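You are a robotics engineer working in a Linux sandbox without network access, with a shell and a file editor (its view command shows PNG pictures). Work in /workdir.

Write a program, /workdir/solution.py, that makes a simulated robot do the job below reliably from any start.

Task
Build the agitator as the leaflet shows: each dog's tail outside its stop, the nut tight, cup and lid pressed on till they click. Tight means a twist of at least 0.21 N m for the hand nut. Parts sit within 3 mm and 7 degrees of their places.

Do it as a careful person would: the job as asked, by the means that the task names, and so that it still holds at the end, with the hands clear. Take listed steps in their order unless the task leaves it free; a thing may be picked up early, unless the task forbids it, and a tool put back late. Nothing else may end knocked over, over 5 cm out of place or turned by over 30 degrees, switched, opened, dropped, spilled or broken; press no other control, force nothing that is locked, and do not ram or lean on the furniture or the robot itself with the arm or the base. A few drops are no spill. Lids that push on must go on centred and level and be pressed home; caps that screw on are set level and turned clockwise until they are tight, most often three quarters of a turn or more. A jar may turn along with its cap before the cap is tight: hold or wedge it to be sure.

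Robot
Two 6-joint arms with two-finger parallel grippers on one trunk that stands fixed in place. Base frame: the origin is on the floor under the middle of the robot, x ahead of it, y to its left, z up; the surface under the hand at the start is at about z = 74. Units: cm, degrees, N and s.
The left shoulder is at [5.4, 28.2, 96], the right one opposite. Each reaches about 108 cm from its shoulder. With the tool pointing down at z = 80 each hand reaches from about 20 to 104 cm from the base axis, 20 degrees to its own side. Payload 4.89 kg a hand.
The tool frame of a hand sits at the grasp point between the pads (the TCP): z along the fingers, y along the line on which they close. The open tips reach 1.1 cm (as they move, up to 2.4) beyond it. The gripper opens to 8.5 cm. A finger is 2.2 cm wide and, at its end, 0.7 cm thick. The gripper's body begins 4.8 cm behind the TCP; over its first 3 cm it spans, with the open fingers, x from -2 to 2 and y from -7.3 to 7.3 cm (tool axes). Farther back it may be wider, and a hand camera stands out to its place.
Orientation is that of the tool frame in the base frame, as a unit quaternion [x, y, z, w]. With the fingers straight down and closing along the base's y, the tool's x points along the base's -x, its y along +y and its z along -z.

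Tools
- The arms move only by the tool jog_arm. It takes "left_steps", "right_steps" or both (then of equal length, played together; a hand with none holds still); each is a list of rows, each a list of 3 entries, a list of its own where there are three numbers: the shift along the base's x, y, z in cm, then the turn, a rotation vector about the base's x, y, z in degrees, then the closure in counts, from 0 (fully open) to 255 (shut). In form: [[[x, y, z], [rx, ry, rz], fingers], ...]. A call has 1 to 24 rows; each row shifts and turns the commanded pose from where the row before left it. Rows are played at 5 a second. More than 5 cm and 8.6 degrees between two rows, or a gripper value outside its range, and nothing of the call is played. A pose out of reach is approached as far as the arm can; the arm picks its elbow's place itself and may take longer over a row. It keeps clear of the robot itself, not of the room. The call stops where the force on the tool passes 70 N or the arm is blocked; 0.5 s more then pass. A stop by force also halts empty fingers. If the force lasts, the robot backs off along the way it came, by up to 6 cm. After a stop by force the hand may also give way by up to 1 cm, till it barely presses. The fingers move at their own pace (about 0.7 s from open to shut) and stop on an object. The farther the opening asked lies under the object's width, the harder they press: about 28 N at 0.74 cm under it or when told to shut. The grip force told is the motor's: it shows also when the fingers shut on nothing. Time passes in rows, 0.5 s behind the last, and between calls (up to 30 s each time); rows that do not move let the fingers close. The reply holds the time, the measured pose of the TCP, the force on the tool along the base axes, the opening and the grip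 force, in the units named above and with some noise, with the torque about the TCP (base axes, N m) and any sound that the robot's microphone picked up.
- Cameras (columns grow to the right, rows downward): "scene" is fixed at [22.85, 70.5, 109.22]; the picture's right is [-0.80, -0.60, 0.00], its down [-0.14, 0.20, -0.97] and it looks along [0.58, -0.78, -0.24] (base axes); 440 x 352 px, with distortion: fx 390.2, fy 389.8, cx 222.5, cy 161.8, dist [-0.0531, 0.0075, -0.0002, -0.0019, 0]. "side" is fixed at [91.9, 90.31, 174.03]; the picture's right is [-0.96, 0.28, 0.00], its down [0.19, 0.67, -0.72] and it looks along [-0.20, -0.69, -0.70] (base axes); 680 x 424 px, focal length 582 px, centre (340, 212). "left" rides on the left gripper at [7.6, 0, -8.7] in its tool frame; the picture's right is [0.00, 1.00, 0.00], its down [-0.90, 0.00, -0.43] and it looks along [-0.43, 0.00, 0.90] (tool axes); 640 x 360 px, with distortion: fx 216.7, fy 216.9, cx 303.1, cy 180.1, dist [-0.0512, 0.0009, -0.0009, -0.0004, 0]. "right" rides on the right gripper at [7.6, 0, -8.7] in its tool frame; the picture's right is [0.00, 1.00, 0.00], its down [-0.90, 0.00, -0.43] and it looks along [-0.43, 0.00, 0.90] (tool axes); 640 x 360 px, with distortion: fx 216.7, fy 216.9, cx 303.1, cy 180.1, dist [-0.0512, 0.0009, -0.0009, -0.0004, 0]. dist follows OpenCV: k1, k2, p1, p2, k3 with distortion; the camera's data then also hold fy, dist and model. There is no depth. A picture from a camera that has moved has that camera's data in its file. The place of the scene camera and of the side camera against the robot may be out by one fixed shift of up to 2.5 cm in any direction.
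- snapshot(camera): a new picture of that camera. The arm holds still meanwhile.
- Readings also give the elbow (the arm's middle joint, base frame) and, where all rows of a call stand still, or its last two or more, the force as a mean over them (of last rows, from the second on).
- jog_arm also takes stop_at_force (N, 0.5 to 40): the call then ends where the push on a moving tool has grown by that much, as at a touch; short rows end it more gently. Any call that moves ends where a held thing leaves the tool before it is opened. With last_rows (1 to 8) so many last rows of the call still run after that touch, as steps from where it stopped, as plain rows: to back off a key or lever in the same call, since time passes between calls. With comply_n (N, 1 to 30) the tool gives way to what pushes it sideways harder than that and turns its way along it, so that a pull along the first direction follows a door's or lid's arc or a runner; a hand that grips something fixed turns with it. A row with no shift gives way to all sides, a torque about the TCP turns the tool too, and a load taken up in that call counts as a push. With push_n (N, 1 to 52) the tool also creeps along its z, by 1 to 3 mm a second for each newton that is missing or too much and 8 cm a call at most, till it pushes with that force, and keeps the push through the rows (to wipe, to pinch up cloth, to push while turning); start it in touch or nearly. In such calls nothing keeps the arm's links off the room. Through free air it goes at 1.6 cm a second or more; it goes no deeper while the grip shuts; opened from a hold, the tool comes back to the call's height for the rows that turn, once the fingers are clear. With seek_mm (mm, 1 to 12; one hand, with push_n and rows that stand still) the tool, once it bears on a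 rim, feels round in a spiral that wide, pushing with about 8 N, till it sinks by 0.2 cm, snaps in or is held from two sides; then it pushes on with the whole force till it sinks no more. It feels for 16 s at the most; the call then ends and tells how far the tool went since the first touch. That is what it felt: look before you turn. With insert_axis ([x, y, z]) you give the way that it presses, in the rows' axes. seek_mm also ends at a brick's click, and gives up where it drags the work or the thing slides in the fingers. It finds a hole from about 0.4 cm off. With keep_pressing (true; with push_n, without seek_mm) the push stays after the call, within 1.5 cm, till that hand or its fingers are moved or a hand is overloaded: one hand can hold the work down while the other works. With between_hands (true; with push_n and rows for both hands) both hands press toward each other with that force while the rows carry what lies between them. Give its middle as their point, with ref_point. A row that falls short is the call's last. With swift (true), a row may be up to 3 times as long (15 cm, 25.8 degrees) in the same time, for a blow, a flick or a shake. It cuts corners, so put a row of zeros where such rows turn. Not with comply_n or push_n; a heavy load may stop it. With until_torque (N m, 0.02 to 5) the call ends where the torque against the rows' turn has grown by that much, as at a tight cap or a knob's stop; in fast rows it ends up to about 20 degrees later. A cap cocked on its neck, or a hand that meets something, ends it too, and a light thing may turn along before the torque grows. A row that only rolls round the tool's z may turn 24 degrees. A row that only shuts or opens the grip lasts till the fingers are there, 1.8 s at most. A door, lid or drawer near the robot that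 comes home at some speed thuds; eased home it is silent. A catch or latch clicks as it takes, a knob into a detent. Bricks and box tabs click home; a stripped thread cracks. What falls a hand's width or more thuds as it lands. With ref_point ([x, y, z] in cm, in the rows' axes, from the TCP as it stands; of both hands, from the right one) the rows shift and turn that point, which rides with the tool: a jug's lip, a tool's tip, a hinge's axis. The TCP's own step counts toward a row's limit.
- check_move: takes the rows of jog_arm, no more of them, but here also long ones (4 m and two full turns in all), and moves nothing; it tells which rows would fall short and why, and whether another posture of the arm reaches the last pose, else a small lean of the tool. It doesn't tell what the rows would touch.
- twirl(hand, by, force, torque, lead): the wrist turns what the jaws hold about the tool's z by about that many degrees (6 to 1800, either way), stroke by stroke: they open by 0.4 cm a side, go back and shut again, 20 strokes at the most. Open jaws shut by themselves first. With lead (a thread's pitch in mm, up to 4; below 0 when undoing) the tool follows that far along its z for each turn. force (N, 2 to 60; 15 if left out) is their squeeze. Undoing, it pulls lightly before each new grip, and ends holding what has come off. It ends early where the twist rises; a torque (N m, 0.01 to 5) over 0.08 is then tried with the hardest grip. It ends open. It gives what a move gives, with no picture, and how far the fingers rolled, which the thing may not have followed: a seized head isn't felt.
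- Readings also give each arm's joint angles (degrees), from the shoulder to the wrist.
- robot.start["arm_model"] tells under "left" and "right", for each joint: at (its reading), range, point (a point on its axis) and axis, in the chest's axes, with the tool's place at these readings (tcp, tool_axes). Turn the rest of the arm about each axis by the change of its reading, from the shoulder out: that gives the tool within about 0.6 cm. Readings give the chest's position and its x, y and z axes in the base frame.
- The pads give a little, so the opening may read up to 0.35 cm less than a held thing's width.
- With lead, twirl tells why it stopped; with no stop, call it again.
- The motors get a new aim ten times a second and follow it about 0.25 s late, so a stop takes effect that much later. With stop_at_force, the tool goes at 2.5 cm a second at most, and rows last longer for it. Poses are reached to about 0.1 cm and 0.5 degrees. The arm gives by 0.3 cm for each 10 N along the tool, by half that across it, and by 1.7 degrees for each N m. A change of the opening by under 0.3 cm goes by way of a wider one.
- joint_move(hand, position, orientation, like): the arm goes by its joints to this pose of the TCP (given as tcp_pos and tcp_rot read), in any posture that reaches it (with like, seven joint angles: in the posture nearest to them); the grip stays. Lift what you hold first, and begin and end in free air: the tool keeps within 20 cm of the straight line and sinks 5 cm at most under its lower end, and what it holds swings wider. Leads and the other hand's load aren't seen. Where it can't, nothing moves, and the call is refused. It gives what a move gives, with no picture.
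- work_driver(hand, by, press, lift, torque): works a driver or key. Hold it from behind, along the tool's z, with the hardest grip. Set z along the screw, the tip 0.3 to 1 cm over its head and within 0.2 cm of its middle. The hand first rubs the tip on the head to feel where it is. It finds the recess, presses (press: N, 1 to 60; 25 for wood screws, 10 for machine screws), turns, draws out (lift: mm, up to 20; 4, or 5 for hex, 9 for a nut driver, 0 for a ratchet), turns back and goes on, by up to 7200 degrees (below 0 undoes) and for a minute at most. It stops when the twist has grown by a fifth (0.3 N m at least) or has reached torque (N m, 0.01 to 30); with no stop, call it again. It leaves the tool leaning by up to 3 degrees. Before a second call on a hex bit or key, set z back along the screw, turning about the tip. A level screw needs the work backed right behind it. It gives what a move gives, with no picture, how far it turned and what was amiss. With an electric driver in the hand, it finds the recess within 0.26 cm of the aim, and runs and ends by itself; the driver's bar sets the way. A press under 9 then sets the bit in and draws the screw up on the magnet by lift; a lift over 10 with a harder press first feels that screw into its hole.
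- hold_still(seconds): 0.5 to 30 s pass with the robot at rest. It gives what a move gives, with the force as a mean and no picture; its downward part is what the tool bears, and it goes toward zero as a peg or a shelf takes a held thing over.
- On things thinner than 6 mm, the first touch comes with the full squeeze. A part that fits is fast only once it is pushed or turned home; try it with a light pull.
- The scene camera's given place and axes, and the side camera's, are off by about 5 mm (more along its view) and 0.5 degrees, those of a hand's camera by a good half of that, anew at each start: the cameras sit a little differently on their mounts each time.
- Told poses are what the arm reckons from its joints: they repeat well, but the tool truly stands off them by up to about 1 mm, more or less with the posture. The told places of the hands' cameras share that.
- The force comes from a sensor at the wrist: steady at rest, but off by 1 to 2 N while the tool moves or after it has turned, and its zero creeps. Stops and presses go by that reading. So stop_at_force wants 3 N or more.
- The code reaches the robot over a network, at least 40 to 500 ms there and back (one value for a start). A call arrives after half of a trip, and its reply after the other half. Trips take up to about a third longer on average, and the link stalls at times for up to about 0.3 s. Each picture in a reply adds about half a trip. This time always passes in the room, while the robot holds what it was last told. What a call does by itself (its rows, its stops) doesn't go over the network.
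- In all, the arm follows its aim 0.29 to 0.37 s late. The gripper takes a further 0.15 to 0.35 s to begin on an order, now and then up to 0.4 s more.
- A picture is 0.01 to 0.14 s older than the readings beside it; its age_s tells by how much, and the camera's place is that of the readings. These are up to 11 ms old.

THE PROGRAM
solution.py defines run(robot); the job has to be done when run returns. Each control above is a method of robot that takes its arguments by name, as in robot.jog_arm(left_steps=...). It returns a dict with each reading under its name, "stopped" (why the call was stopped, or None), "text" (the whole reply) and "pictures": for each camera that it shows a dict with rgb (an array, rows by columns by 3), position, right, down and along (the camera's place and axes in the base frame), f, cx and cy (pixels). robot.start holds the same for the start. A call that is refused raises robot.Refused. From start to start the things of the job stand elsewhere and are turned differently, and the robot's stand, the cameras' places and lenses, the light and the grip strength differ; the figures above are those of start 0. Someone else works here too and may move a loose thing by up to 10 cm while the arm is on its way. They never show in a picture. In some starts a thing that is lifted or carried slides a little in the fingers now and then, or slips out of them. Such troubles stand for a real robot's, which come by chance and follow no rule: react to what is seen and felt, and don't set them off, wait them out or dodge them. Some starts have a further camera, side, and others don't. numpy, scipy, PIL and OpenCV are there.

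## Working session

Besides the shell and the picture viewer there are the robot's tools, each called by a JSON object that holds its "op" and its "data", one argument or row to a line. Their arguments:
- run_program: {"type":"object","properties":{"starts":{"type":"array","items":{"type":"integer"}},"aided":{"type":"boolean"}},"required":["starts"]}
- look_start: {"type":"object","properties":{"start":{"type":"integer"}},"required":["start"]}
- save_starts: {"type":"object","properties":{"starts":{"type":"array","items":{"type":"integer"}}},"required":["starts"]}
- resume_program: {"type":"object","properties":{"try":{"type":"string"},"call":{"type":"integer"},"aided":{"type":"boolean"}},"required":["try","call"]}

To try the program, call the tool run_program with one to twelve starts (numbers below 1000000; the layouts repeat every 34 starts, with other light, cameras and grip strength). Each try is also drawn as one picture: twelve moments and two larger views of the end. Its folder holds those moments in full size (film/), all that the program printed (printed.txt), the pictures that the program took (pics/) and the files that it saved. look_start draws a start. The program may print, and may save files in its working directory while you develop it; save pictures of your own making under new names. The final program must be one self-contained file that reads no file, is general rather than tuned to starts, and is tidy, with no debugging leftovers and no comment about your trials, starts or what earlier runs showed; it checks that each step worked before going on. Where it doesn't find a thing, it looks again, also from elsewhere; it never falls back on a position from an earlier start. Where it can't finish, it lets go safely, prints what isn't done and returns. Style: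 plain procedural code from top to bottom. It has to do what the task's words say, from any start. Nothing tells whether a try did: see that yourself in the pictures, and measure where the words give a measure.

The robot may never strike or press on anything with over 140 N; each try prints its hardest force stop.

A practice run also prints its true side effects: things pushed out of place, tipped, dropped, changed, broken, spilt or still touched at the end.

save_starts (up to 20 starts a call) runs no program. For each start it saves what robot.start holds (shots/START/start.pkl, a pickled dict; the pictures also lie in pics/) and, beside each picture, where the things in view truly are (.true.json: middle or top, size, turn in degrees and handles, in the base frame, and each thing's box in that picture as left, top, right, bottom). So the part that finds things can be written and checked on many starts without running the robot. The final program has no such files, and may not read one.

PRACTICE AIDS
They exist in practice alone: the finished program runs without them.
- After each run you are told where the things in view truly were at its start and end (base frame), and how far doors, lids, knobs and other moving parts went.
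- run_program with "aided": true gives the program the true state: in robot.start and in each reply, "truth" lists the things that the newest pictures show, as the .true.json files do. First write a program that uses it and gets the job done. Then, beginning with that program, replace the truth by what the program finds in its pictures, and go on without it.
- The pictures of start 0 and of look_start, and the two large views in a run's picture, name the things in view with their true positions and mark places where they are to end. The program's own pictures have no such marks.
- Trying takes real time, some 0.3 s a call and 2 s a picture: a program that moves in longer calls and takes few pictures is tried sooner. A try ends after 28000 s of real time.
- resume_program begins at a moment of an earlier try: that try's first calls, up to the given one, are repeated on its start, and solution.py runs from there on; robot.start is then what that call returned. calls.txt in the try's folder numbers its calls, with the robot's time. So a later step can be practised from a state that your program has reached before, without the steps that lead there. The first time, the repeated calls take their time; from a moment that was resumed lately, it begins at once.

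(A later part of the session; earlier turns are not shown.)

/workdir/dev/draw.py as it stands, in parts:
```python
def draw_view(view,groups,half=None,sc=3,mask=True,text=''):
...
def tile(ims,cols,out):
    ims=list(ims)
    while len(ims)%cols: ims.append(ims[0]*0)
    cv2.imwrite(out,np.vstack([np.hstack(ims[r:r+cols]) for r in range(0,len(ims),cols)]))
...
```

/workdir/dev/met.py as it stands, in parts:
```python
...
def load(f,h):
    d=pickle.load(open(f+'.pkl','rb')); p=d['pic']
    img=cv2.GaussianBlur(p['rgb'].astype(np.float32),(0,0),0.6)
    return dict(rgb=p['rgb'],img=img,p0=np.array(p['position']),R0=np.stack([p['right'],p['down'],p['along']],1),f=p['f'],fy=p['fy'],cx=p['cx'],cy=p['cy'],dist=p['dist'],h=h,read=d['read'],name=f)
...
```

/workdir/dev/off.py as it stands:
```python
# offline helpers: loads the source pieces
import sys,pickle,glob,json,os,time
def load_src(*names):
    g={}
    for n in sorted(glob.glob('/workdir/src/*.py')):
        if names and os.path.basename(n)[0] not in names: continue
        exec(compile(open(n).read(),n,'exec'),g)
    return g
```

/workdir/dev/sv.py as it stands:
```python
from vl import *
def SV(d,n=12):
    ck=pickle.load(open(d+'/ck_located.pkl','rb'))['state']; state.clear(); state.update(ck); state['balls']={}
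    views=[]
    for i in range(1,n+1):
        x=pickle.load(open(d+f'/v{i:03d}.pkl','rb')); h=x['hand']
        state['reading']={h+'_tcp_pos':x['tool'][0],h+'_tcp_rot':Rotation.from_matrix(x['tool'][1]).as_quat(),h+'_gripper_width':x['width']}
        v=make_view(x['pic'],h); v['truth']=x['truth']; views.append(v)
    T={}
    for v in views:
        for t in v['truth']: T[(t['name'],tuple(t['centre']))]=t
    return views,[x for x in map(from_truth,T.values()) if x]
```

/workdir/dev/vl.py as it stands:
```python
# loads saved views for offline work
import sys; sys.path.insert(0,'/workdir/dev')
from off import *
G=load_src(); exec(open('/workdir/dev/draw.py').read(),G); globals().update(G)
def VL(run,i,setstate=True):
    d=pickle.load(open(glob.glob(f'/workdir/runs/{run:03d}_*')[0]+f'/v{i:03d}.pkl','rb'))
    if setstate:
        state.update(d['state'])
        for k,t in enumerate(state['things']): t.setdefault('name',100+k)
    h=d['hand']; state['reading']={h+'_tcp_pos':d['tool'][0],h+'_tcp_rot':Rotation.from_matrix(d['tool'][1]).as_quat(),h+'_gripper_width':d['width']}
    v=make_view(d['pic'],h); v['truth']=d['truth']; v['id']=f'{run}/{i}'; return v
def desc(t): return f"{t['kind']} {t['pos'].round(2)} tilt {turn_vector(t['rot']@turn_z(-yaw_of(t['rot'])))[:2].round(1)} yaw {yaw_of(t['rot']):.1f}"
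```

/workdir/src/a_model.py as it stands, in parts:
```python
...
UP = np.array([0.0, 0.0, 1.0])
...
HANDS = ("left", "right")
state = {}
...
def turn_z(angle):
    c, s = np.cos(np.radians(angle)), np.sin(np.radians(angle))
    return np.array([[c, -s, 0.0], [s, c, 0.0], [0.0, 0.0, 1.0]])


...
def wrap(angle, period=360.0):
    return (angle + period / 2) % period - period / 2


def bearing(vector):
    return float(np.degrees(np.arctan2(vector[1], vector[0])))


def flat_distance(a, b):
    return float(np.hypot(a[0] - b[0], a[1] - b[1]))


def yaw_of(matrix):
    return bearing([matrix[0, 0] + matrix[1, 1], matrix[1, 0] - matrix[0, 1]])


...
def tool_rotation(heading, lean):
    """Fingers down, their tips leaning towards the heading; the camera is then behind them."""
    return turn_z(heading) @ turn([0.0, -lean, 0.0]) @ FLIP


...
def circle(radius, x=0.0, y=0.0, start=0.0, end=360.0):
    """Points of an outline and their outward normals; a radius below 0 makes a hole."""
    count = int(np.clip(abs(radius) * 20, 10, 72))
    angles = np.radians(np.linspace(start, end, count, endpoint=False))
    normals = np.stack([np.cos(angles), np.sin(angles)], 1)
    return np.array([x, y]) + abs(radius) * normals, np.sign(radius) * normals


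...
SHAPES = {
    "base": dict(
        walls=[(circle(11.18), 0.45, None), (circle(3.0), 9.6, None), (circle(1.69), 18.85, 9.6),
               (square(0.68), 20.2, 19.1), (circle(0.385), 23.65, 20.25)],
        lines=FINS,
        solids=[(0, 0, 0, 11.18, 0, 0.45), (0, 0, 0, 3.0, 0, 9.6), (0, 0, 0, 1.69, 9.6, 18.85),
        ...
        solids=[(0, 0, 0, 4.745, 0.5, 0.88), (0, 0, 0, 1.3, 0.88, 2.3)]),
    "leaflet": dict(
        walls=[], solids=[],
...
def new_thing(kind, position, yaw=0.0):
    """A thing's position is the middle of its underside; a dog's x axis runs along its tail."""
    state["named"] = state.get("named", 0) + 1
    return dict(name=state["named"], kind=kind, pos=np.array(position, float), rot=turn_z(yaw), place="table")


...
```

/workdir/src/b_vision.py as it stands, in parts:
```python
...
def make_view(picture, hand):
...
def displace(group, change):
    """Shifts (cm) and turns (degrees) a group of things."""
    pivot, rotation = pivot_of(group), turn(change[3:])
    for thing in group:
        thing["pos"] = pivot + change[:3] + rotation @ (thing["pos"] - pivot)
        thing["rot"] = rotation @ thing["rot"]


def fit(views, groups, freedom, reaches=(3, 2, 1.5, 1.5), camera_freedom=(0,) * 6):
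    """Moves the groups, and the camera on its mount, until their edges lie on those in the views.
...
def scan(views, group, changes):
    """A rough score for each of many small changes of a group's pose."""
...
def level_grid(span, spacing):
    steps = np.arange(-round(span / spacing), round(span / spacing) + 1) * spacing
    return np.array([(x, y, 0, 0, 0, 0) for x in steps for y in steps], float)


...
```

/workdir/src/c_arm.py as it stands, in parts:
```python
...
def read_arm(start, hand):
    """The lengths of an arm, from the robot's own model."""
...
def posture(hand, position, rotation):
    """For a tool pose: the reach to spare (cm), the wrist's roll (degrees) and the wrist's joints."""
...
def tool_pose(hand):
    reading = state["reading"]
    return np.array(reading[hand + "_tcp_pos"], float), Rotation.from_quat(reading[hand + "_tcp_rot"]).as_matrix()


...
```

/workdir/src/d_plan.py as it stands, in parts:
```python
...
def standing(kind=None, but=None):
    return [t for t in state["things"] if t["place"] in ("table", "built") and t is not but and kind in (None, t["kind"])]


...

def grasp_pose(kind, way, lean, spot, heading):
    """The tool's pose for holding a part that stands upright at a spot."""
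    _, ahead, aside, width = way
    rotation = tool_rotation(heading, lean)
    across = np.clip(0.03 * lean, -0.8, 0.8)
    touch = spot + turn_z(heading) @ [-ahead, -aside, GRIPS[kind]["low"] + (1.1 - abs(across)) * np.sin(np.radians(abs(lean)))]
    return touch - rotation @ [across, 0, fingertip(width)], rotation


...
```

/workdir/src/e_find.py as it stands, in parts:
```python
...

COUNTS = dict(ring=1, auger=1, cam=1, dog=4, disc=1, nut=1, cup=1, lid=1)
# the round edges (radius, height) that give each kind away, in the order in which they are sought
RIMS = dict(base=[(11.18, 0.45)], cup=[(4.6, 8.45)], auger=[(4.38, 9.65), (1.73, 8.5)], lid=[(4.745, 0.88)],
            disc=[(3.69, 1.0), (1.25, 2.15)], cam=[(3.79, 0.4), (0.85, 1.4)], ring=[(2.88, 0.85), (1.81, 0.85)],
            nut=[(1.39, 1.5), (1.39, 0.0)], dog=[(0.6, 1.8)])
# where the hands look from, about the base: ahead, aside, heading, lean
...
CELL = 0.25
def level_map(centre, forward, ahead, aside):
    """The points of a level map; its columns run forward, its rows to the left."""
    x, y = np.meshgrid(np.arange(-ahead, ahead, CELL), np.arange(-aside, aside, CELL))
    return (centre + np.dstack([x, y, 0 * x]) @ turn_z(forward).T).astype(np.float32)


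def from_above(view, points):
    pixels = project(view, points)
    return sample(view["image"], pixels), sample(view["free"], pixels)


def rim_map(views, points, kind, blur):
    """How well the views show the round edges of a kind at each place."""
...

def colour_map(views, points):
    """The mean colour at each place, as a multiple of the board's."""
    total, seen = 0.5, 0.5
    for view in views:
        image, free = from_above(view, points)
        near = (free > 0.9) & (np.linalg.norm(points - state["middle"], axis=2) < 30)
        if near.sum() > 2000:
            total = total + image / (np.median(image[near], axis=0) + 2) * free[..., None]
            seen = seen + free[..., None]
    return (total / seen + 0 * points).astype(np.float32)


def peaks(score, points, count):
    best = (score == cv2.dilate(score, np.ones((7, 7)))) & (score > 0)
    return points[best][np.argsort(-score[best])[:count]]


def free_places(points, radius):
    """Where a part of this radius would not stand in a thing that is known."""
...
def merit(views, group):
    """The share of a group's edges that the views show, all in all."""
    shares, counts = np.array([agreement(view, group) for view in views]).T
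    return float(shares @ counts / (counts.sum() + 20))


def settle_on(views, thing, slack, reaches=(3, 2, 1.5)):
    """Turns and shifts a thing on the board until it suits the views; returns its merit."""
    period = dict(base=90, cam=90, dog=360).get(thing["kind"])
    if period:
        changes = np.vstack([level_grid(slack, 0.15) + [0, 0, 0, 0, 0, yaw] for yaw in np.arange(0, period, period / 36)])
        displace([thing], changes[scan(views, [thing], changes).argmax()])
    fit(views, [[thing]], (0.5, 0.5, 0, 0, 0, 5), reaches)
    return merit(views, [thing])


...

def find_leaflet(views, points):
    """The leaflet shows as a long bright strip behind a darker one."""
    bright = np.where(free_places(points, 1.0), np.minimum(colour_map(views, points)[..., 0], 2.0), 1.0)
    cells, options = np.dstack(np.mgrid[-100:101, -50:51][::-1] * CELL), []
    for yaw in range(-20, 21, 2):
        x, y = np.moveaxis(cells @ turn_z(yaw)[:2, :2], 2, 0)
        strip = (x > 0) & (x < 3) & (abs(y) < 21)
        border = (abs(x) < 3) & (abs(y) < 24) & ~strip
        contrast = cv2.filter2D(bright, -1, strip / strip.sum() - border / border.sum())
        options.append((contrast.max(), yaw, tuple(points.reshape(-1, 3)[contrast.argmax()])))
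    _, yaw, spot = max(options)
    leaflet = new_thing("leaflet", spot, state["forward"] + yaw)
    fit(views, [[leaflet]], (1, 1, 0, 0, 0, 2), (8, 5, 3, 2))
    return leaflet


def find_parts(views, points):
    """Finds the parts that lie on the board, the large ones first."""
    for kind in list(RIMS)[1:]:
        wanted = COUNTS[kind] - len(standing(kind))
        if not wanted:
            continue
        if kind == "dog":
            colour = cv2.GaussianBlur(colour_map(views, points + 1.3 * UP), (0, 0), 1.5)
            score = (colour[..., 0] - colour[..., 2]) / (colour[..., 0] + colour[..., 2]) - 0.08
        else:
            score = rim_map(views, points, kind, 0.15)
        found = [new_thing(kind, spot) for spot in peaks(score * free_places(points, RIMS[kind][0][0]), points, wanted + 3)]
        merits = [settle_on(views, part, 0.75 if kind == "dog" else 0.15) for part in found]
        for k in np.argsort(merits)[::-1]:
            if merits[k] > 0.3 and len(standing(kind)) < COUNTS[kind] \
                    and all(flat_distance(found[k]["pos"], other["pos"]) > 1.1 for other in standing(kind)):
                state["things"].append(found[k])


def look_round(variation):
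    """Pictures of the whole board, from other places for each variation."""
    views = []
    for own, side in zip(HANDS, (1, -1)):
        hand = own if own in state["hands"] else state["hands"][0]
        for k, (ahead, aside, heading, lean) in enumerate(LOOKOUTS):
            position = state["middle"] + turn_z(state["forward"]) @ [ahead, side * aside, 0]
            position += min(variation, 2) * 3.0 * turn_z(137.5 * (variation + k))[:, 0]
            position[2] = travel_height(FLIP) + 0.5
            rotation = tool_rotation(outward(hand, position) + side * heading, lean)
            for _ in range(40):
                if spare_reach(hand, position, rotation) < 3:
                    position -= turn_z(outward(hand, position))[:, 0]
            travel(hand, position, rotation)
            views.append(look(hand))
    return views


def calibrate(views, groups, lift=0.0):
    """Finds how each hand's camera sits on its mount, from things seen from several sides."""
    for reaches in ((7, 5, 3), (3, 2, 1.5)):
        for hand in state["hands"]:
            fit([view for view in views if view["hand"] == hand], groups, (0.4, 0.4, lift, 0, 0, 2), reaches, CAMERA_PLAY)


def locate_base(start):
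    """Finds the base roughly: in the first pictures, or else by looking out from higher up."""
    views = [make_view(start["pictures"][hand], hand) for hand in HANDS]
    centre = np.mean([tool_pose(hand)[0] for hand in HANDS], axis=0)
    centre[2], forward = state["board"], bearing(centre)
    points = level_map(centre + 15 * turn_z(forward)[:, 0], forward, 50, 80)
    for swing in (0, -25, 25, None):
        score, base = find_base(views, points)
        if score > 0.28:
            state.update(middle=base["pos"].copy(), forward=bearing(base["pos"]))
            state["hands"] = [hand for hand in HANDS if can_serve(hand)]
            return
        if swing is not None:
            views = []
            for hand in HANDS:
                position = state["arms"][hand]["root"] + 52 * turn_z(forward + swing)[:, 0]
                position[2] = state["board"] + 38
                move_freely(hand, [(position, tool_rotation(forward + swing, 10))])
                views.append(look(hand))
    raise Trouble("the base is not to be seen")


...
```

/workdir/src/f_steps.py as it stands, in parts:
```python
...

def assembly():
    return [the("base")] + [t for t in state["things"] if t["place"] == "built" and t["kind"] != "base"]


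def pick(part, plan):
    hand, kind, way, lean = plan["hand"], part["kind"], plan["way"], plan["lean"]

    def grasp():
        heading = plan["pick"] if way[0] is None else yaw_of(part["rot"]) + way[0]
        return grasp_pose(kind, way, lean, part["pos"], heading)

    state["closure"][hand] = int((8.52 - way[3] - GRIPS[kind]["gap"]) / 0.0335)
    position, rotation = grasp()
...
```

View /workdir/m.png

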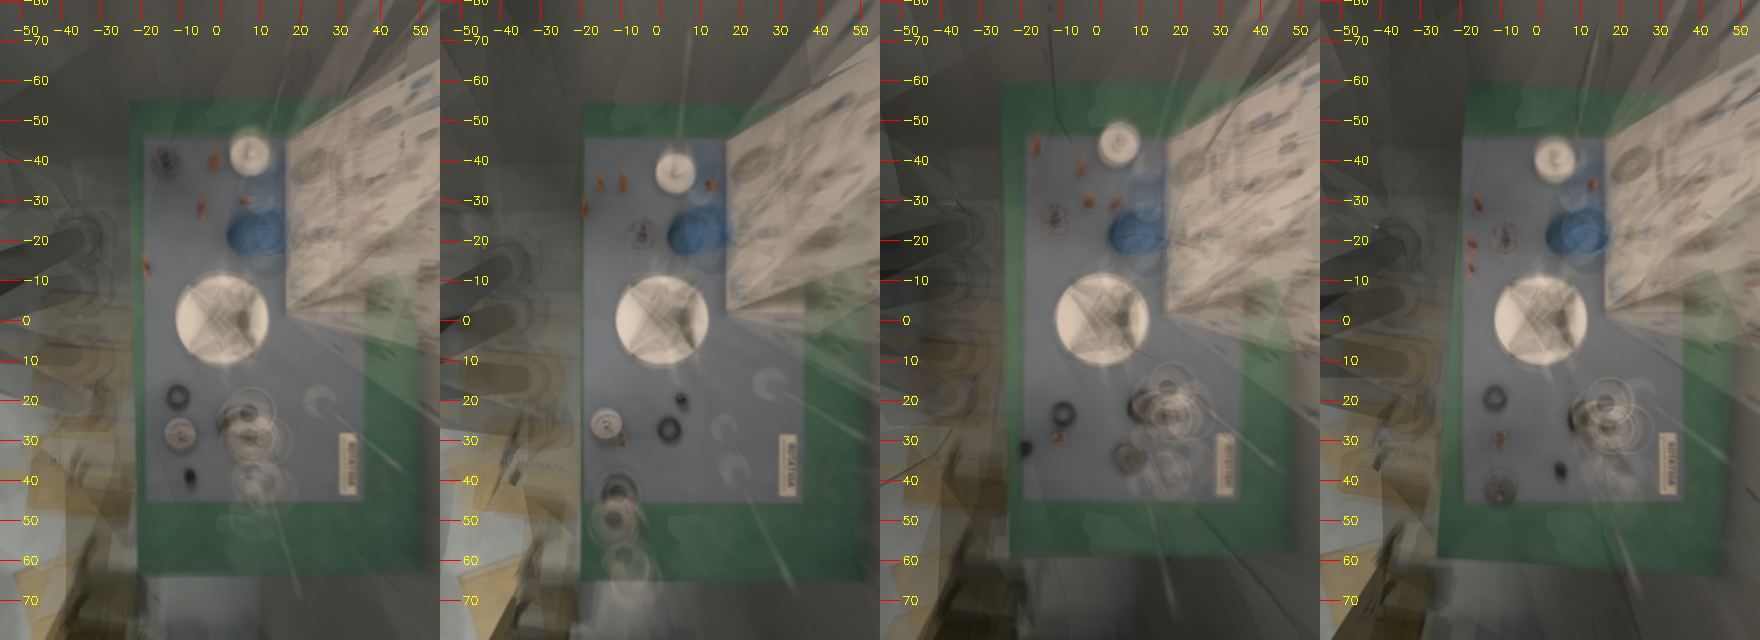

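```bash
cd /workdir && python - <<'E'
p='src/e_find.py'; s=open(p).read()
a=s.index('def find_leaflet'); b=s.index('def find_parts')
s=s[:a]+'''def find_strip(values, points, low, high, rim):
    """The place and yaw at which a box of the map stands out most over a wider box; and by how much."""
    cells, options = np.dstack(np.mgrid[-100:101, -100:101][::-1] * CELL), []
    for yaw in range(-16, 17):
        spots = cells @ turn_z(yaw)[:2, :2]
        strip = ((spots > low) & (spots < high)).all(2)
        border = ((spots > np.add(low, rim[:2])) & (spots < np.add(high, rim[2:]))).all(2) & ~strip
        contrast = cv2.filter2D(values, -1, strip / strip.sum() - border / border.sum())
        options.append((contrast.max(), state["forward"] + yaw, tuple(points.reshape(-1, 3)[contrast.argmax()])))
    return max(options)


def find_leaflet(views, points):
    """The leaflet's foot shows as a long bright strip."""
    bright = np.where(free_places(points, 1.0), np.minimum(colour_map(views, points)[..., 0], 2.0), 1.0)
    _, yaw, spot = find_strip(bright, points, (0, -21), (3, 21), (-3, -3, 0, 3))
    leaflet = new_thing("leaflet", spot, yaw)
    fit(views, [[leaflet]], (1, 1, 0, 0, 0, 2), (8, 5, 3, 2))
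    return leaflet


def find_wall(views):
    """A wall stands where the green bench ends on the right."""
    points = level_map(state["middle"] + turn_z(state["forward"]) @ [0, -60, -1], state["forward"], 35, 25)
    colour = colour_map(views, points)
    green = np.clip(2 * colour[..., 1] / (colour[..., 0] + colour[..., 2]) - 1, 0, 0.25)
    contrast, yaw, spot = find_strip(green, points, (-16, 0), (16, 3), (0, -3, 0, 0))
    if contrast < 0.05:
        yaw, spot = state["forward"], state["middle"] - 54 * turn_z(state["forward"])[:, 1]
    state["wall"] = (np.array(spot, float), turn_z(yaw)[:, 1])
    return contrast


'''+s[b:]
open(p,'w').write(s)
E
cat > dev/t6.py <<'E'
from vl import *
import json
ims=[]; W={}
class R: pass
for s in range(34):
    d=pickle.load(open(f'/workdir/shots/{s}/start.pkl','rb'))
    state.update(reading=d,things=[],camera_error={h:np.zeros(6) for h in HANDS},board=75.,arms={h:read_arm(d,h) for h in HANDS})
    t0=time.time(); locate_base(d); views=[make_view(d['pictures'][h],h) for h in HANDS]
    c=find_wall(views); p,n=state['wall']; W[s]=state['wall']
    print(s,round(c,2),'yaw',round(bearing(n)-90,1),'base-wall',round((state['middle']-p)@n,1),'root-wall',round((state['arms']['right']['root']-p)@n,1),'start bend',round((posture('right',*tool_pose('right'))[2][2]-p)@n,1),state['hands'],round(time.time()-t0,1))
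    if s==32: print('  contact',(posture('right',np.array([49.1,-8.21,110.55]),tool_rotation(36,0))[2]-p)@n)
pickle.dump(W,open('/workdir/dev/walls.pkl','wb'))
E
python dev/t6.py
```

```text
0 0.0 yaw -3.0 base-wall 54.0 root-wall 12.4 start bend 8.0 ['left', 'right'] 0.6
1 0.0 yaw 0.1 base-wall 54.0 root-wall 12.0 start bend 15.0 ['left', 'right'] 0.6
2 0.0 yaw -4.9 base-wall 54.0 root-wall 12.6 start bend 15.3 ['left', 'right'] 0.6
3 0.0 yaw -0.7 base-wall 54.0 root-wall 12.1 start bend 8.6 ['left', 'right'] 0.5
4 0.0 yaw 0.5 base-wall 54.0 root-wall 11.9 start bend 19.7 ['left', 'right'] 0.5
5 0.0 yaw -10.7 base-wall 54.0 root-wall 13.9 start bend 11.7 ['left', 'right'] 0.6
6 0.0 yaw -4.4 base-wall 54.0 root-wall 12.6 start bend 7.1 ['left', 'right'] 0.5
7 0.0 yaw -1.2 base-wall 54.0 root-wall 12.1 start bend 2.8 ['left', 'right'] 0.5
8 0.0 yaw -5.1 base-wall 54.0 root-wall 12.7 start bend 7.2 ['left', 'right'] 0.5
9 0.0 yaw -3.1 base-wall 54.0 root-wall 12.4 start bend 9.9 ['left', 'right'] 0.5
10 0.0 yaw -3.7 base-wall 54.0 root-wall 12.5 start bend 13.4 ['left', 'right'] 0.5
11 0.0 yaw -1.2 base-wall 54.0 root-wall 12.1 start bend 10.6 ['left', 'right'] 0.6
12 0.0 yaw 4.2 base-wall 54.0 root-wall 11.7 start bend 13.1 ['left', 'right'] 0.5
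13 0.0 yaw 1.4 base-wall 54.0 root-wall 11.9 start bend 1.4 ['left', 'right'] 0.6
14 0.0 yaw -1.0 base-wall 54.0 root-wall 12.1 start bend 8.4 ['left', 'right'] 0.6
15 0.0 yaw -3.1 base-wall 54.0 root-wall 12.4 start bend 14.5 ['left', 'right'] 0.7
16 0.0 yaw -1.3 base-wall 54.0 root-wall 12.1 start bend 4.0 ['left', 'right'] 0.5
17 0.0 yaw -6.0 base-wall 54.0 root-wall 12.9 start bend 2.5 ['left', 'right'] 0.6
18 0.0 yaw 2.1 base-wall 54.0 root-wall 11.8 start bend 17.2 ['left', 'right'] 0.5
19 0.0 yaw 3.4 base-wall 54.0 root-wall 11.7 start bend 10.2 ['left', 'right'] 0.5
20 0.0 yaw 0.5 base-wall 54.0 root-wall 12.0 start bend 12.9 ['left', 'right'] 0.5
21 0.0 yaw -6.9 base-wall 54.0 root-wall 13.0 start bend 12.3 ['left', 'right'] 0.6
22 0.0 yaw -8.2 base-wall 54.0 root-wall 13.3 start bend 9.4 ['left', 'right'] 0.5
23 0.0 yaw 3.2 base-wall 54.0 root-wall 11.7 start bend 11.3 ['left', 'right'] 0.6
24 0.0 yaw -5.9 base-wall 54.0 root-wall 12.8 start bend 5.9 ['right'] 0.6
25 0.0 yaw -3.4 base-wall 54.0 root-wall 12.4 start bend 15.2 ['left', 'right'] 0.6
26 0.0 yaw -0.5 base-wall 54.0 root-wall 12.0 start bend 12.0 ['left', 'right'] 0.6
27 0.0 yaw -9.9 base-wall 54.0 root-wall 13.7 start bend 8.8 ['left', 'right'] 0.6
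28 0.0 yaw 6.6 base-wall 54.0 root-wall 11.6 start bend 8.9 ['left', 'right'] 0.6
29 0.0 yaw 4.4 base-wall 54.0 root-wall 11.7 start bend 4.1 ['left', 'right'] 0.5
30 0.0 yaw -0.2 base-wall 54.0 root-wall 12.0 start bend 8.9 ['left', 'right'] 0.6
31 0.0 yaw 1.7 base-wall 54.0 root-wall 11.8 start bend 19.6 ['left', 'right'] 0.6
32 0.0 yaw 50.3 base-wall 54.0 root-wall 22.5 start bend 10.9 ['left'] 0.6
  contact [10.99860664 15.42851154  3.41375648]
33 0.0 yaw -5.1 base-wall 54.0 root-wall 12.7 start bend 14.5 ['left', 'right'] 0.6
```

```bash
cd /workdir && python - <<'E'
p='src/e_find.py'; s=open(p).read()
a=s.index('def colour_map'); b=s.index('def peaks')
s=s[:a]+'''def colour_map(views, points):
    """The mean colour at each place, as a multiple of the board's."""
    board = level_map(state["middle"], state["forward"], 15, 40)[::4, ::4]
    total, seen = np.full(points.shape, 0.1), 0.1
    for view in views:
        plain, shown = from_above(view, board)
        if shown.sum() > 200:
            image, free = from_above(view, points)
            total += image / (np.median(plain[shown > 0.9], axis=0) + 2) * free[..., None]
            seen = seen + free[..., None]
    return (total / seen).astype(np.float32)


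'''+s[b:]
open(p,'w').write(s)
E
python dev/t6.py
```

```text
0 0.17 yaw -1.0 base-wall 61.1 root-wall 22.1 start bend 16.2 ['left', 'right'] 0.6
1 0.2 yaw -0.9 base-wall 55.3 root-wall 12.0 start bend 15.6 ['left', 'right'] 0.6
2 0.19 yaw 0.1 base-wall 63.5 root-wall 28.4 start bend 27.6 ['left', 'right'] 0.5
3 0.19 yaw -4.7 base-wall 55.8 root-wall 8.8 start bend 8.0 ['left', 'right'] 0.6
4 0.2 yaw -0.5 base-wall 60.6 root-wall 17.3 start bend 25.7 ['left', 'right'] 0.6
5 0.19 yaw 1.3 base-wall 53.8 root-wall 29.1 start bend 21.4 ['left', 'right'] 0.6
6 0.2 yaw -1.4 base-wall 58.8 root-wall 21.4 start bend 14.0 ['left', 'right'] 0.5
7 0.19 yaw -2.2 base-wall 68.8 root-wall 25.6 start bend 16.9 ['left', 'right'] 0.5
8 0.2 yaw -2.1 base-wall 57.9 root-wall 20.7 start bend 12.8 ['left', 'right'] 0.6
9 0.21 yaw -0.1 base-wall 55.2 root-wall 17.7 start bend 12.7 ['left', 'right'] 0.5
10 0.18 yaw -0.7 base-wall 64.4 root-wall 26.7 start bend 25.8 ['left', 'right'] 0.6
11 0.19 yaw 1.8 base-wall 63.6 root-wall 25.5 start bend 22.0 ['left', 'right'] 0.5
12 0.2 yaw 2.2 base-wall 60.5 root-wall 15.6 start bend 18.2 ['left', 'right'] 0.5
13 0.16 yaw 0.4 base-wall 60.9 root-wall 17.4 start bend 7.8 ['left', 'right'] 0.5
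14 0.17 yaw -17.0 base-wall 49.7 root-wall -10.5 start bend -4.4 ['left', 'right'] 0.5
15 0.19 yaw -1.1 base-wall 60.8 root-wall 21.9 start bend 22.4 ['left', 'right'] 0.5
16 0.19 yaw 3.7 base-wall 57.6 root-wall 22.1 start bend 10.0 ['left', 'right'] 0.5
17 0.2 yaw 1.0 base-wall 62.2 root-wall 29.8 start bend 13.8 ['left', 'right'] 0.6
18 0.19 yaw 1.1 base-wall 57.6 root-wall 14.0 start bend 20.0 ['left', 'right'] 0.6
19 0.19 yaw -0.6 base-wall 59.3 root-wall 11.3 start bend 12.5 ['left', 'right'] 0.6
20 0.21 yaw -0.5 base-wall 60.6 root-wall 17.3 start bend 19.0 ['left', 'right'] 0.6
21 0.2 yaw 1.1 base-wall 60.5 root-wall 29.5 start bend 22.1 ['left', 'right'] 0.6
22 0.21 yaw -0.2 base-wall 58.8 root-wall 27.9 start bend 17.7 ['left', 'right'] 0.6
23 0.18 yaw -3.8 base-wall 58.1 root-wall 6.2 start bend 9.9 ['left', 'right'] 0.5
24 0.2 yaw -0.9 base-wall 55.9 root-wall 21.7 start bend 10.9 ['right'] 0.6
25 0.2 yaw -2.4 base-wall 65.5 root-wall 25.2 start bend 27.4 ['left', 'right'] 0.6
26 0.2 yaw -0.5 base-wall 63.8 root-wall 21.8 start bend 21.7 ['left', 'right'] 0.5
27 0.2 yaw 0.1 base-wall 55.9 root-wall 27.6 start bend 17.5 ['left', 'right'] 0.6
28 0.2 yaw -1.4 base-wall 64.7 root-wall 11.7 start bend 15.9 ['left', 'right'] 0.6
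29 0.2 yaw -0.6 base-wall 65.6 root-wall 16.8 start bend 13.1 ['left', 'right'] 0.6
30 0.2 yaw 3.8 base-wall 58.4 root-wall 21.7 start bend 16.2 ['left', 'right'] 0.5
31 0.2 yaw 0.7 base-wall 62.6 root-wall 19.2 start bend 27.7 ['left', 'right'] 0.6
32 0.2 yaw 45.3 base-wall 57.5 root-wall 16.5 start bend 9.4 ['left'] 0.5
  contact [ 9.73529959 13.36755485  0.8807152 ]
33 0.2 yaw 0.9 base-wall 57.6 root-wall 24.4 start bend 21.7 ['left', 'right'] 0.6
```

```bash
cd /workdir && cat > dev/t8.py <<'E'
from sv import *
from scipy.optimize import minimize
def prep(s,run=18):
    views,T=SV(f'/workdir/runs/{run:03d}_start{s}'); b=[t for t in T if t['kind']=='base'][0]
    state['things']=T; state['board']=74.9
    calibrate(views,[[t] for t in T if t['kind']!='leaflet'])
    return views,T,b
if __name__=='__main__':
  ims=[]
  for s in (14,22,27):
    views,T,b=prep(s); y=yaw_of(b['rot'])+90
    r=new_thing('rest',b['pos']+turn_z(y)@[-10,29,0])
    def shape(o,i,h): SHAPES['rest']=dict(walls=[(circle(o),h,0.0),(circle(-i),h,0.0)],solids=[(0,0,i,o,0,h)])
    def f(x):
        shape(*x); t=dict(r); fit(views,[[t]],(.5,.5,0,0,0,0),(4,2,1.5)); return -merit(views,[t])
    o=minimize(f,[1.6,1.05,.7],method='Nelder-Mead',options=dict(maxfev=60,initial_simplex=np.array([1.6,1.05,.7])+np.vstack([np.zeros(3),.15*np.eye(3)])))
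    shape(*o.x); fit(views,[[r]],(.5,.5,0,0,0,0),(4,2,1.5)); print(s,o.x,o.fun,(r['pos']-b['pos'])@turn_z(y))
    ims+=[draw_view(v,[[r]],half=30,sc=5) for v in views[:6]]
  tile(ims,6,'/workdir/m.png')
E
python dev/t8.py
```

```text
14 [1.46467216 0.98633974 0.92801667] -0.7301226092799155 [-10.1757128   28.48622636   0.        ]
22 [1.46656487 1.00823152 0.73207745] -0.6599489855482296 [-10.07809983  28.75913717   0.        ]
27 [1.46680041 1.01379968 0.75279279] -0.7137308954620434 [-10.01833317  28.6416677    0.        ]
```

View /workdir/m.png

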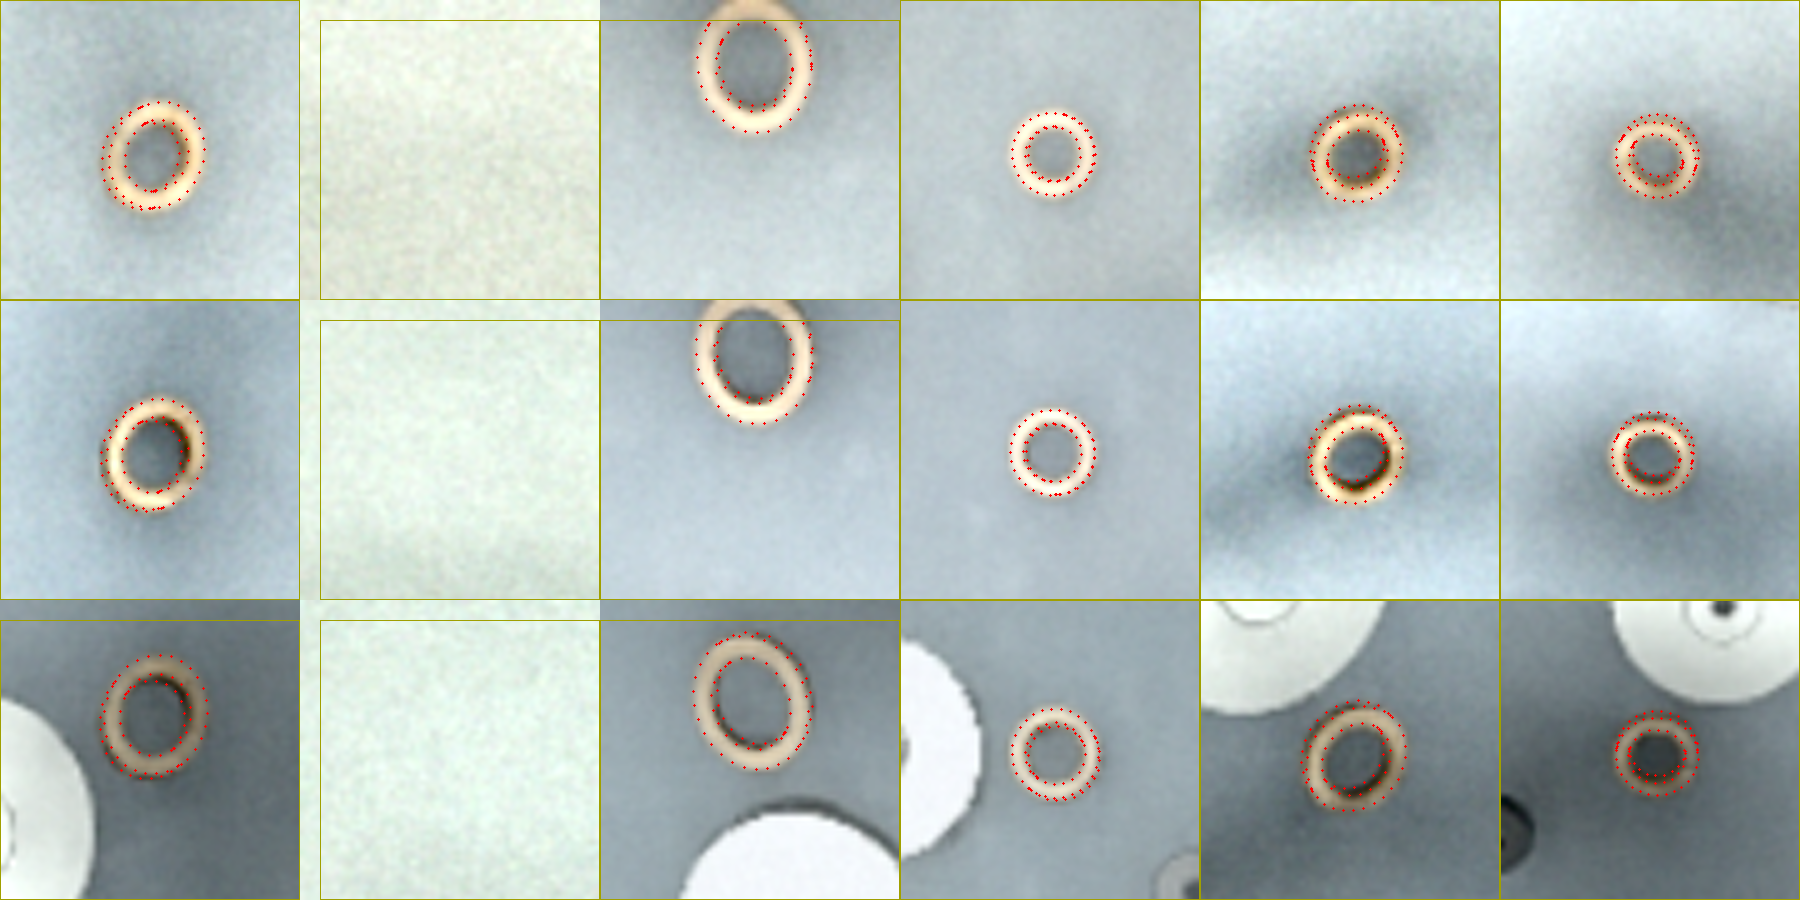

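```bash
cd /workdir
python - <<'E'
p='src/a_model.py'; s=open(p).read()
s=s.replace('''    "leaflet": dict(''','''    "rest": dict(
        walls=[(circle(1.47), 0.75, 0.0), (circle(-1.0), 0.75, 0.0)],
        solids=[(0, 0, 0, 1.47, 0, 0.75)]),
    "leaflet": dict(''')
open(p,'w').write(s)
p='src/e_find.py'; s=open(p).read()
s=s.replace("COUNTS = dict(ring=1, auger=1, cam=1, dog=4, disc=1, nut=1, cup=1, lid=1)\n","")
s=s.replace("            nut=[(1.39, 1.5), (1.39, 0.0)], dog=[(0.6, 1.8)])","            rest=[(1.47, 0.75), (1.0, 0.75)], nut=[(1.39, 1.5), (1.39, 0.0)], dog=[(0.6, 1.8)])")
a=s.index('def settle_on'); b=s.index('def find_strip')
s=s[:a]+'''def settle_on(views, group, slack, reaches=(3, 2, 1.5)):
    """Turns and shifts a group on the board until it suits the views; returns its merit."""
    period = dict(base=90, cam=90, dog=360).get(group[0]["kind"])
    if period:
        yaws = np.arange(-18, 18) * period / 36
        changes = np.vstack([level_grid(slack, 0.15) + [0, 0, 0, 0, 0, yaw] for yaw in yaws])
        displace(group, changes[scan(views, group, changes).argmax()])
    fit(views, [group], (0.5, 0.5, 0, 0, 0, 5), reaches)
    return merit(views, group)


def find_base(views, points):
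    """Moves the base, with what is built on it, to where the views show it; returns whether they do."""
    best, group = 0.25, assembly()
    for spot in peaks(rim_map(views, points, "base", 0.5), points, 3):
        trial = [dict(thing) for thing in group]
        displace(trial, np.array([*(spot - trial[0]["pos"])[:2], 0, 0, 0, 0]))
        score = settle_on(views, trial, 0.3, (7, 5, 3, 2))
        if score > best:
            best = score
            for thing, found in zip(group, trial):
                thing.update(found)
    return best > 0.25


'''+s[b:]
a=s.index('def find_parts'); b=s.index('def look_round')
s=s[:a]+'''def find_parts(views, points):
    """Finds the parts that lie on the board, the large ones first; their colours sort out the small ones."""
    colour = cv2.GaussianBlur(colour_map(views, points + 1.2 * UP), (0, 0), 1.5)
    orange = (colour[..., 0] - colour[..., 2]) / (colour[..., 0] + colour[..., 2])
    hints = dict(dog=orange - 0.15, rest=cv2.blur(orange, (11, 11)) > 0.04, nut=colour[..., 0] < 0.8)
    for kind in list(RIMS)[1:]:
        wanted = 4 if kind == "dog" else 1
        if len(standing(kind)) == wanted:
            continue
        score = hints.get(kind, 1) * free_places(points, RIMS[kind][0][0])
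        if kind != "dog":
            score = score * rim_map(views, points, kind, 0.15)
        found = [new_thing(kind, spot) for spot in peaks(score, points, wanted + 2)]
        merits = [settle_on(views, [part], 0.75 if kind == "dog" else 0.15) for part in found]
        if "debug" in state: state["debug"](kind, found, merits)
        for k in np.argsort(merits)[::-1]:
            if merits[k] > 0.3 and len(standing(kind)) < wanted \\
                    and all(flat_distance(found[k]["pos"], other["pos"]) > 1.1 for other in standing(kind)):
                state["things"].append(found[k])


'''+s[b:]
s=s.replace('''        score, base = find_base(views, points)
        if score > 0.28:
''','''        if find_base(views, points):
''').replace('''    points = level_map(centre + 15''','''    base = new_thing("base", centre, forward)
    state["things"] = [base]
    points = level_map(centre + 15''')
open(p,'w').write(s)
p='src/f_steps.py'; s=open(p).read()
a=s.index('def assembly'); b=s.index('def pick'); asm=s[a:b]; s=s[:a]+s[b:]
open(p,'w').write(s)
p='src/d_plan.py'; s=open(p).read()
s=s.replace('def grasp_pose',asm+'def grasp_pose'); open(p,'w').write(s)
E
cat > dev/t9.py <<'E'
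from sv import *
for d in sorted(glob.glob('/workdir/runs/018_start*')):
    if d.endswith('32'): continue
    views,T=SV(d); t0=time.time(); print(d)
    base=new_thing('base',state['middle'],state['forward']); state['things']=[base]
    pts=level_map(state['middle'],state['forward'],35,65)
    ok=find_base(views,pts); calibrate(views,[[base]],1.0); base['pos'][2]=74.87; pts[...,2]=74.87; calibrate(views,[[base]])
    c=find_wall(views); p,n=state['wall']; print(' wall',round(c,2),round(bearing(n)-90,1),round((state['middle']-p)@n,1),end='')
    l=find_leaflet(views,pts); state['things'].append(l); tl=[t for t in T if t['kind']=='leaflet']; tb=[t for t in T if t['kind']=='base'][0]
    print(' leaflet',((l['pos']-tb['pos'])@turn_z(yaw_of(tb['rot'])+90)).round(1),round(yaw_of(l['rot'])-yaw_of(tb['rot'])-90,1),round(merit(views,[l]),2))
    def dbg(kind,found,merits):
        tt=[t for t in T if t['kind']==kind]; out=[]
        for f,m in zip(found,merits):
            t=min(tt,key=lambda t:flat_distance(t['pos'],f['pos'])) if tt else None
            e=flat_distance(t['pos'],f['pos']) if t else 9
            out.append(f"{m:.2f}"+(f"*({e:.2f}"+(f",{wrap(yaw_of(f['rot'])-yaw_of(t['rot']),90 if kind=='cam' else 360):.0f}" if kind in('cam','dog') else '')+')' if e<1 else ''))
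        print('  ',kind,' '.join(out),end=' |')
    state['debug']=dbg; find_parts(views,pts); print(round(time.time()-t0,1))
E
python dev/t9.py
```

```text
/workdir/runs/018_start1
 wall 0.2 -0.9 55.2 leaflet [ 15.9 -22.9  -0. ] -0.2 0.41
   cup 0.61*(0.18) 0.33 0.18 |   auger 0.69*(0.13) 0.20 0.14 |   lid 0.67*(0.14) 0.24 0.26 |   disc 0.61*(0.13) 0.24 0.20 |   cam 0.38*(0.15,34) 0.18 0.17 |   ring 0.63*(0.16) 0.18 0.14 |   rest 0.32 0.44 0.23 |   nut 0.57*(0.07) 0.18 0.19 |   dog 0.53 0.43*(0.18,58) 0.41*(0.09,111) 0.76*(0.26,-1) 0.13 0.15 |8.2
/workdir/runs/018_start14
 wall 0.19 0.0 58.4 leaflet [ 16.  -22.6  -0. ] 0.4 0.41
   cup 0.62*(0.05) 0.32 0.14 |   auger 0.71*(0.06) 0.20 0.15 |   lid 0.69*(0.11) 0.31 0.26 |   disc 0.26 0.55*(0.07) 0.24 |   cam 0.17 0.18 0.39*(0.25,32) |   ring 0.59*(0.07) 0.19 0.16 |   rest 0.71 0.29 0.25 |   nut 0.65*(0.06) 0.20 0.19 |   dog 0.68*(0.07,0) 0.42 0.69*(0.10,-1) 0.40*(0.06,96) 0.17 0.20 |7.2
/workdir/runs/018_start18
 wall 0.18 0.1 58.3 leaflet [ 15.8 -22.6  -0. ] -0.2 0.49
   cup 0.64*(0.14) 0.32 0.18 |   auger 0.66*(0.10) 0.13 0.15 |   lid 0.66*(0.14) 0.26 0.23 |   disc 0.57*(0.11) 0.23 0.33 |   cam 0.42*(0.11,-14) 0.22 0.32 |   ring 0.23 0.61*(0.19) 0.28 |   rest 0.24 0.31 0.43 |   nut 0.53*(0.16) 0.29 0.26 |   dog 0.43 0.43*(0.05,114) 0.38*(0.10,80) 0.68*(0.13,1) 0.11 0.08 |8.3
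/workdir/runs/018_start19
 wall 0.19 -0.6 60.0 leaflet [ 15.9 -22.4  -0. ] 0.4 0.47
   cup 0.67*(0.06) 0.34 0.13 |   auger 0.70*(0.13) 0.29 0.22 |   lid 0.71*(0.07) 0.28 0.21 |   disc 0.61*(0.12) 0.33 0.22 |   cam 0.56*(0.05,0) 0.17 0.23 |   ring 0.65*(0.09) 0.21 0.24 |   rest 0.67 0.32 0.46 |   nut 0.56*(0.21) 0.30 0.12 |   dog 0.70*(0.05,1) 0.29*(0.94,-1) 0.48*(0.06,92) 0.48 0.19 0.11 |9.3
/workdir/runs/018_start22
 wall 0.19 -0.2 58.6 leaflet [ 15.7 -22.7  -0. ] -0.3 0.43
   cup 0.60*(0.12) 0.29 0.14 |   auger 0.69*(0.10) 0.20 0.11 |   lid 0.68*(0.18) 0.29 0.26 |   disc 0.56*(0.16) 0.22 0.22 |   cam 0.50*(0.13,-0) 0.17 0.23 |   ring 0.63*(0.05) 0.19 0.19 |   rest 0.64 0.32 0.28 |   nut 0.58*(0.14) 0.30 0.29 |   dog 0.40 0.63*(0.15,1) 0.40*(0.13,113) 0.26*(0.50,-176) 0.09 0.11 |8.9
/workdir/runs/018_start24
 wall 0.21 0.1 56.0 leaflet [ 15.7 -22.8  -0. ] -0.8 0.45
   cup 0.69*(0.16) 0.35 0.32 |   auger 0.71*(0.15) 0.25 0.17 |   lid 0.74*(0.08) 0.25 0.23 |   disc 0.29 0.51*(0.09) 0.20 |   cam 0.19 0.38*(0.06,-9) 0.20 |   ring 0.72*(0.10) 0.21 0.14 |   rest 0.69 0.27 0.21 |   nut 0.56*(0.16) 0.26 0.25 |   dog 0.74*(0.07,1) 0.44*(0.03,133) 0.45*(0.13,62) 0.11 0.10 0.45*(0.06,118) |8.8
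/workdir/runs/018_start27
 wall 0.19 0.1 56.2 leaflet [ 15.6 -22.9  -0. ] -0.3 0.46
   cup 0.69*(0.12) 0.33 0.19 |   auger 0.72*(0.04) 0.15 0.17 |   lid 0.75*(0.13) 0.24 0.31 |   disc 0.72*(0.06) 0.29 0.22 |   cam 0.43*(0.26,33) 0.27 0.28 |   ring 0.67*(0.10) 0.18 0.19 |   rest 0.70 0.33 0.32 |   nut 0.62*(0.16) 0.22 0.26 |   dog 0.73*(0.15,1) 0.54 0.68*(0.05,-1) 0.51 0.07 0.11 |8.6
/workdir/runs/018_start5
 wall 0.19 0.3 54.2 leaflet [ 15.9 -23.   -0. ] 0.0 0.43
   cup 0.62*(0.04) 0.35 0.17 |   auger 0.63*(0.13) 0.27 0.13 |   lid 0.73*(0.08) 0.25 0.25 |   disc 0.64*(0.12) 0.25 0.21 |   cam 0.50*(0.03,0) 0.15 0.24 |   ring 0.61*(0.06) 0.18 0.29 |   rest 0.32 0.23 0.40 |   nut 0.62*(0.16) 0.31 0.13 |   dog 0.41*(0.09,137) 0.38*(0.06,-110) 0.35*(0.44,-158) 0.23*(0.48,-138) 0.12 0.14 |8.5
/workdir/runs/018_start9
 wall 0.2 -0.1 55.1 leaflet [ 15.9 -22.6  -0. ] 0.0 0.48
   cup 0.69*(0.04) 0.33 0.15 |   auger 0.74*(0.06) 0.24 0.17 |   lid 0.75*(0.10) 0.30 0.28 |   disc 0.67*(0.16) 0.32 0.26 |   cam 0.43*(0.05,-33) 0.20 0.29 |   ring 0.72*(0.09) 0.23 0.20 |   rest 0.77 0.34 0.23 |   nut 0.65*(0.10) 0.35 0.11 |   dog 0.74*(0.07,3) 0.50*(0.16,55) 0.39*(0.41,176) 0.14 0.11 0.27 |8.5
```

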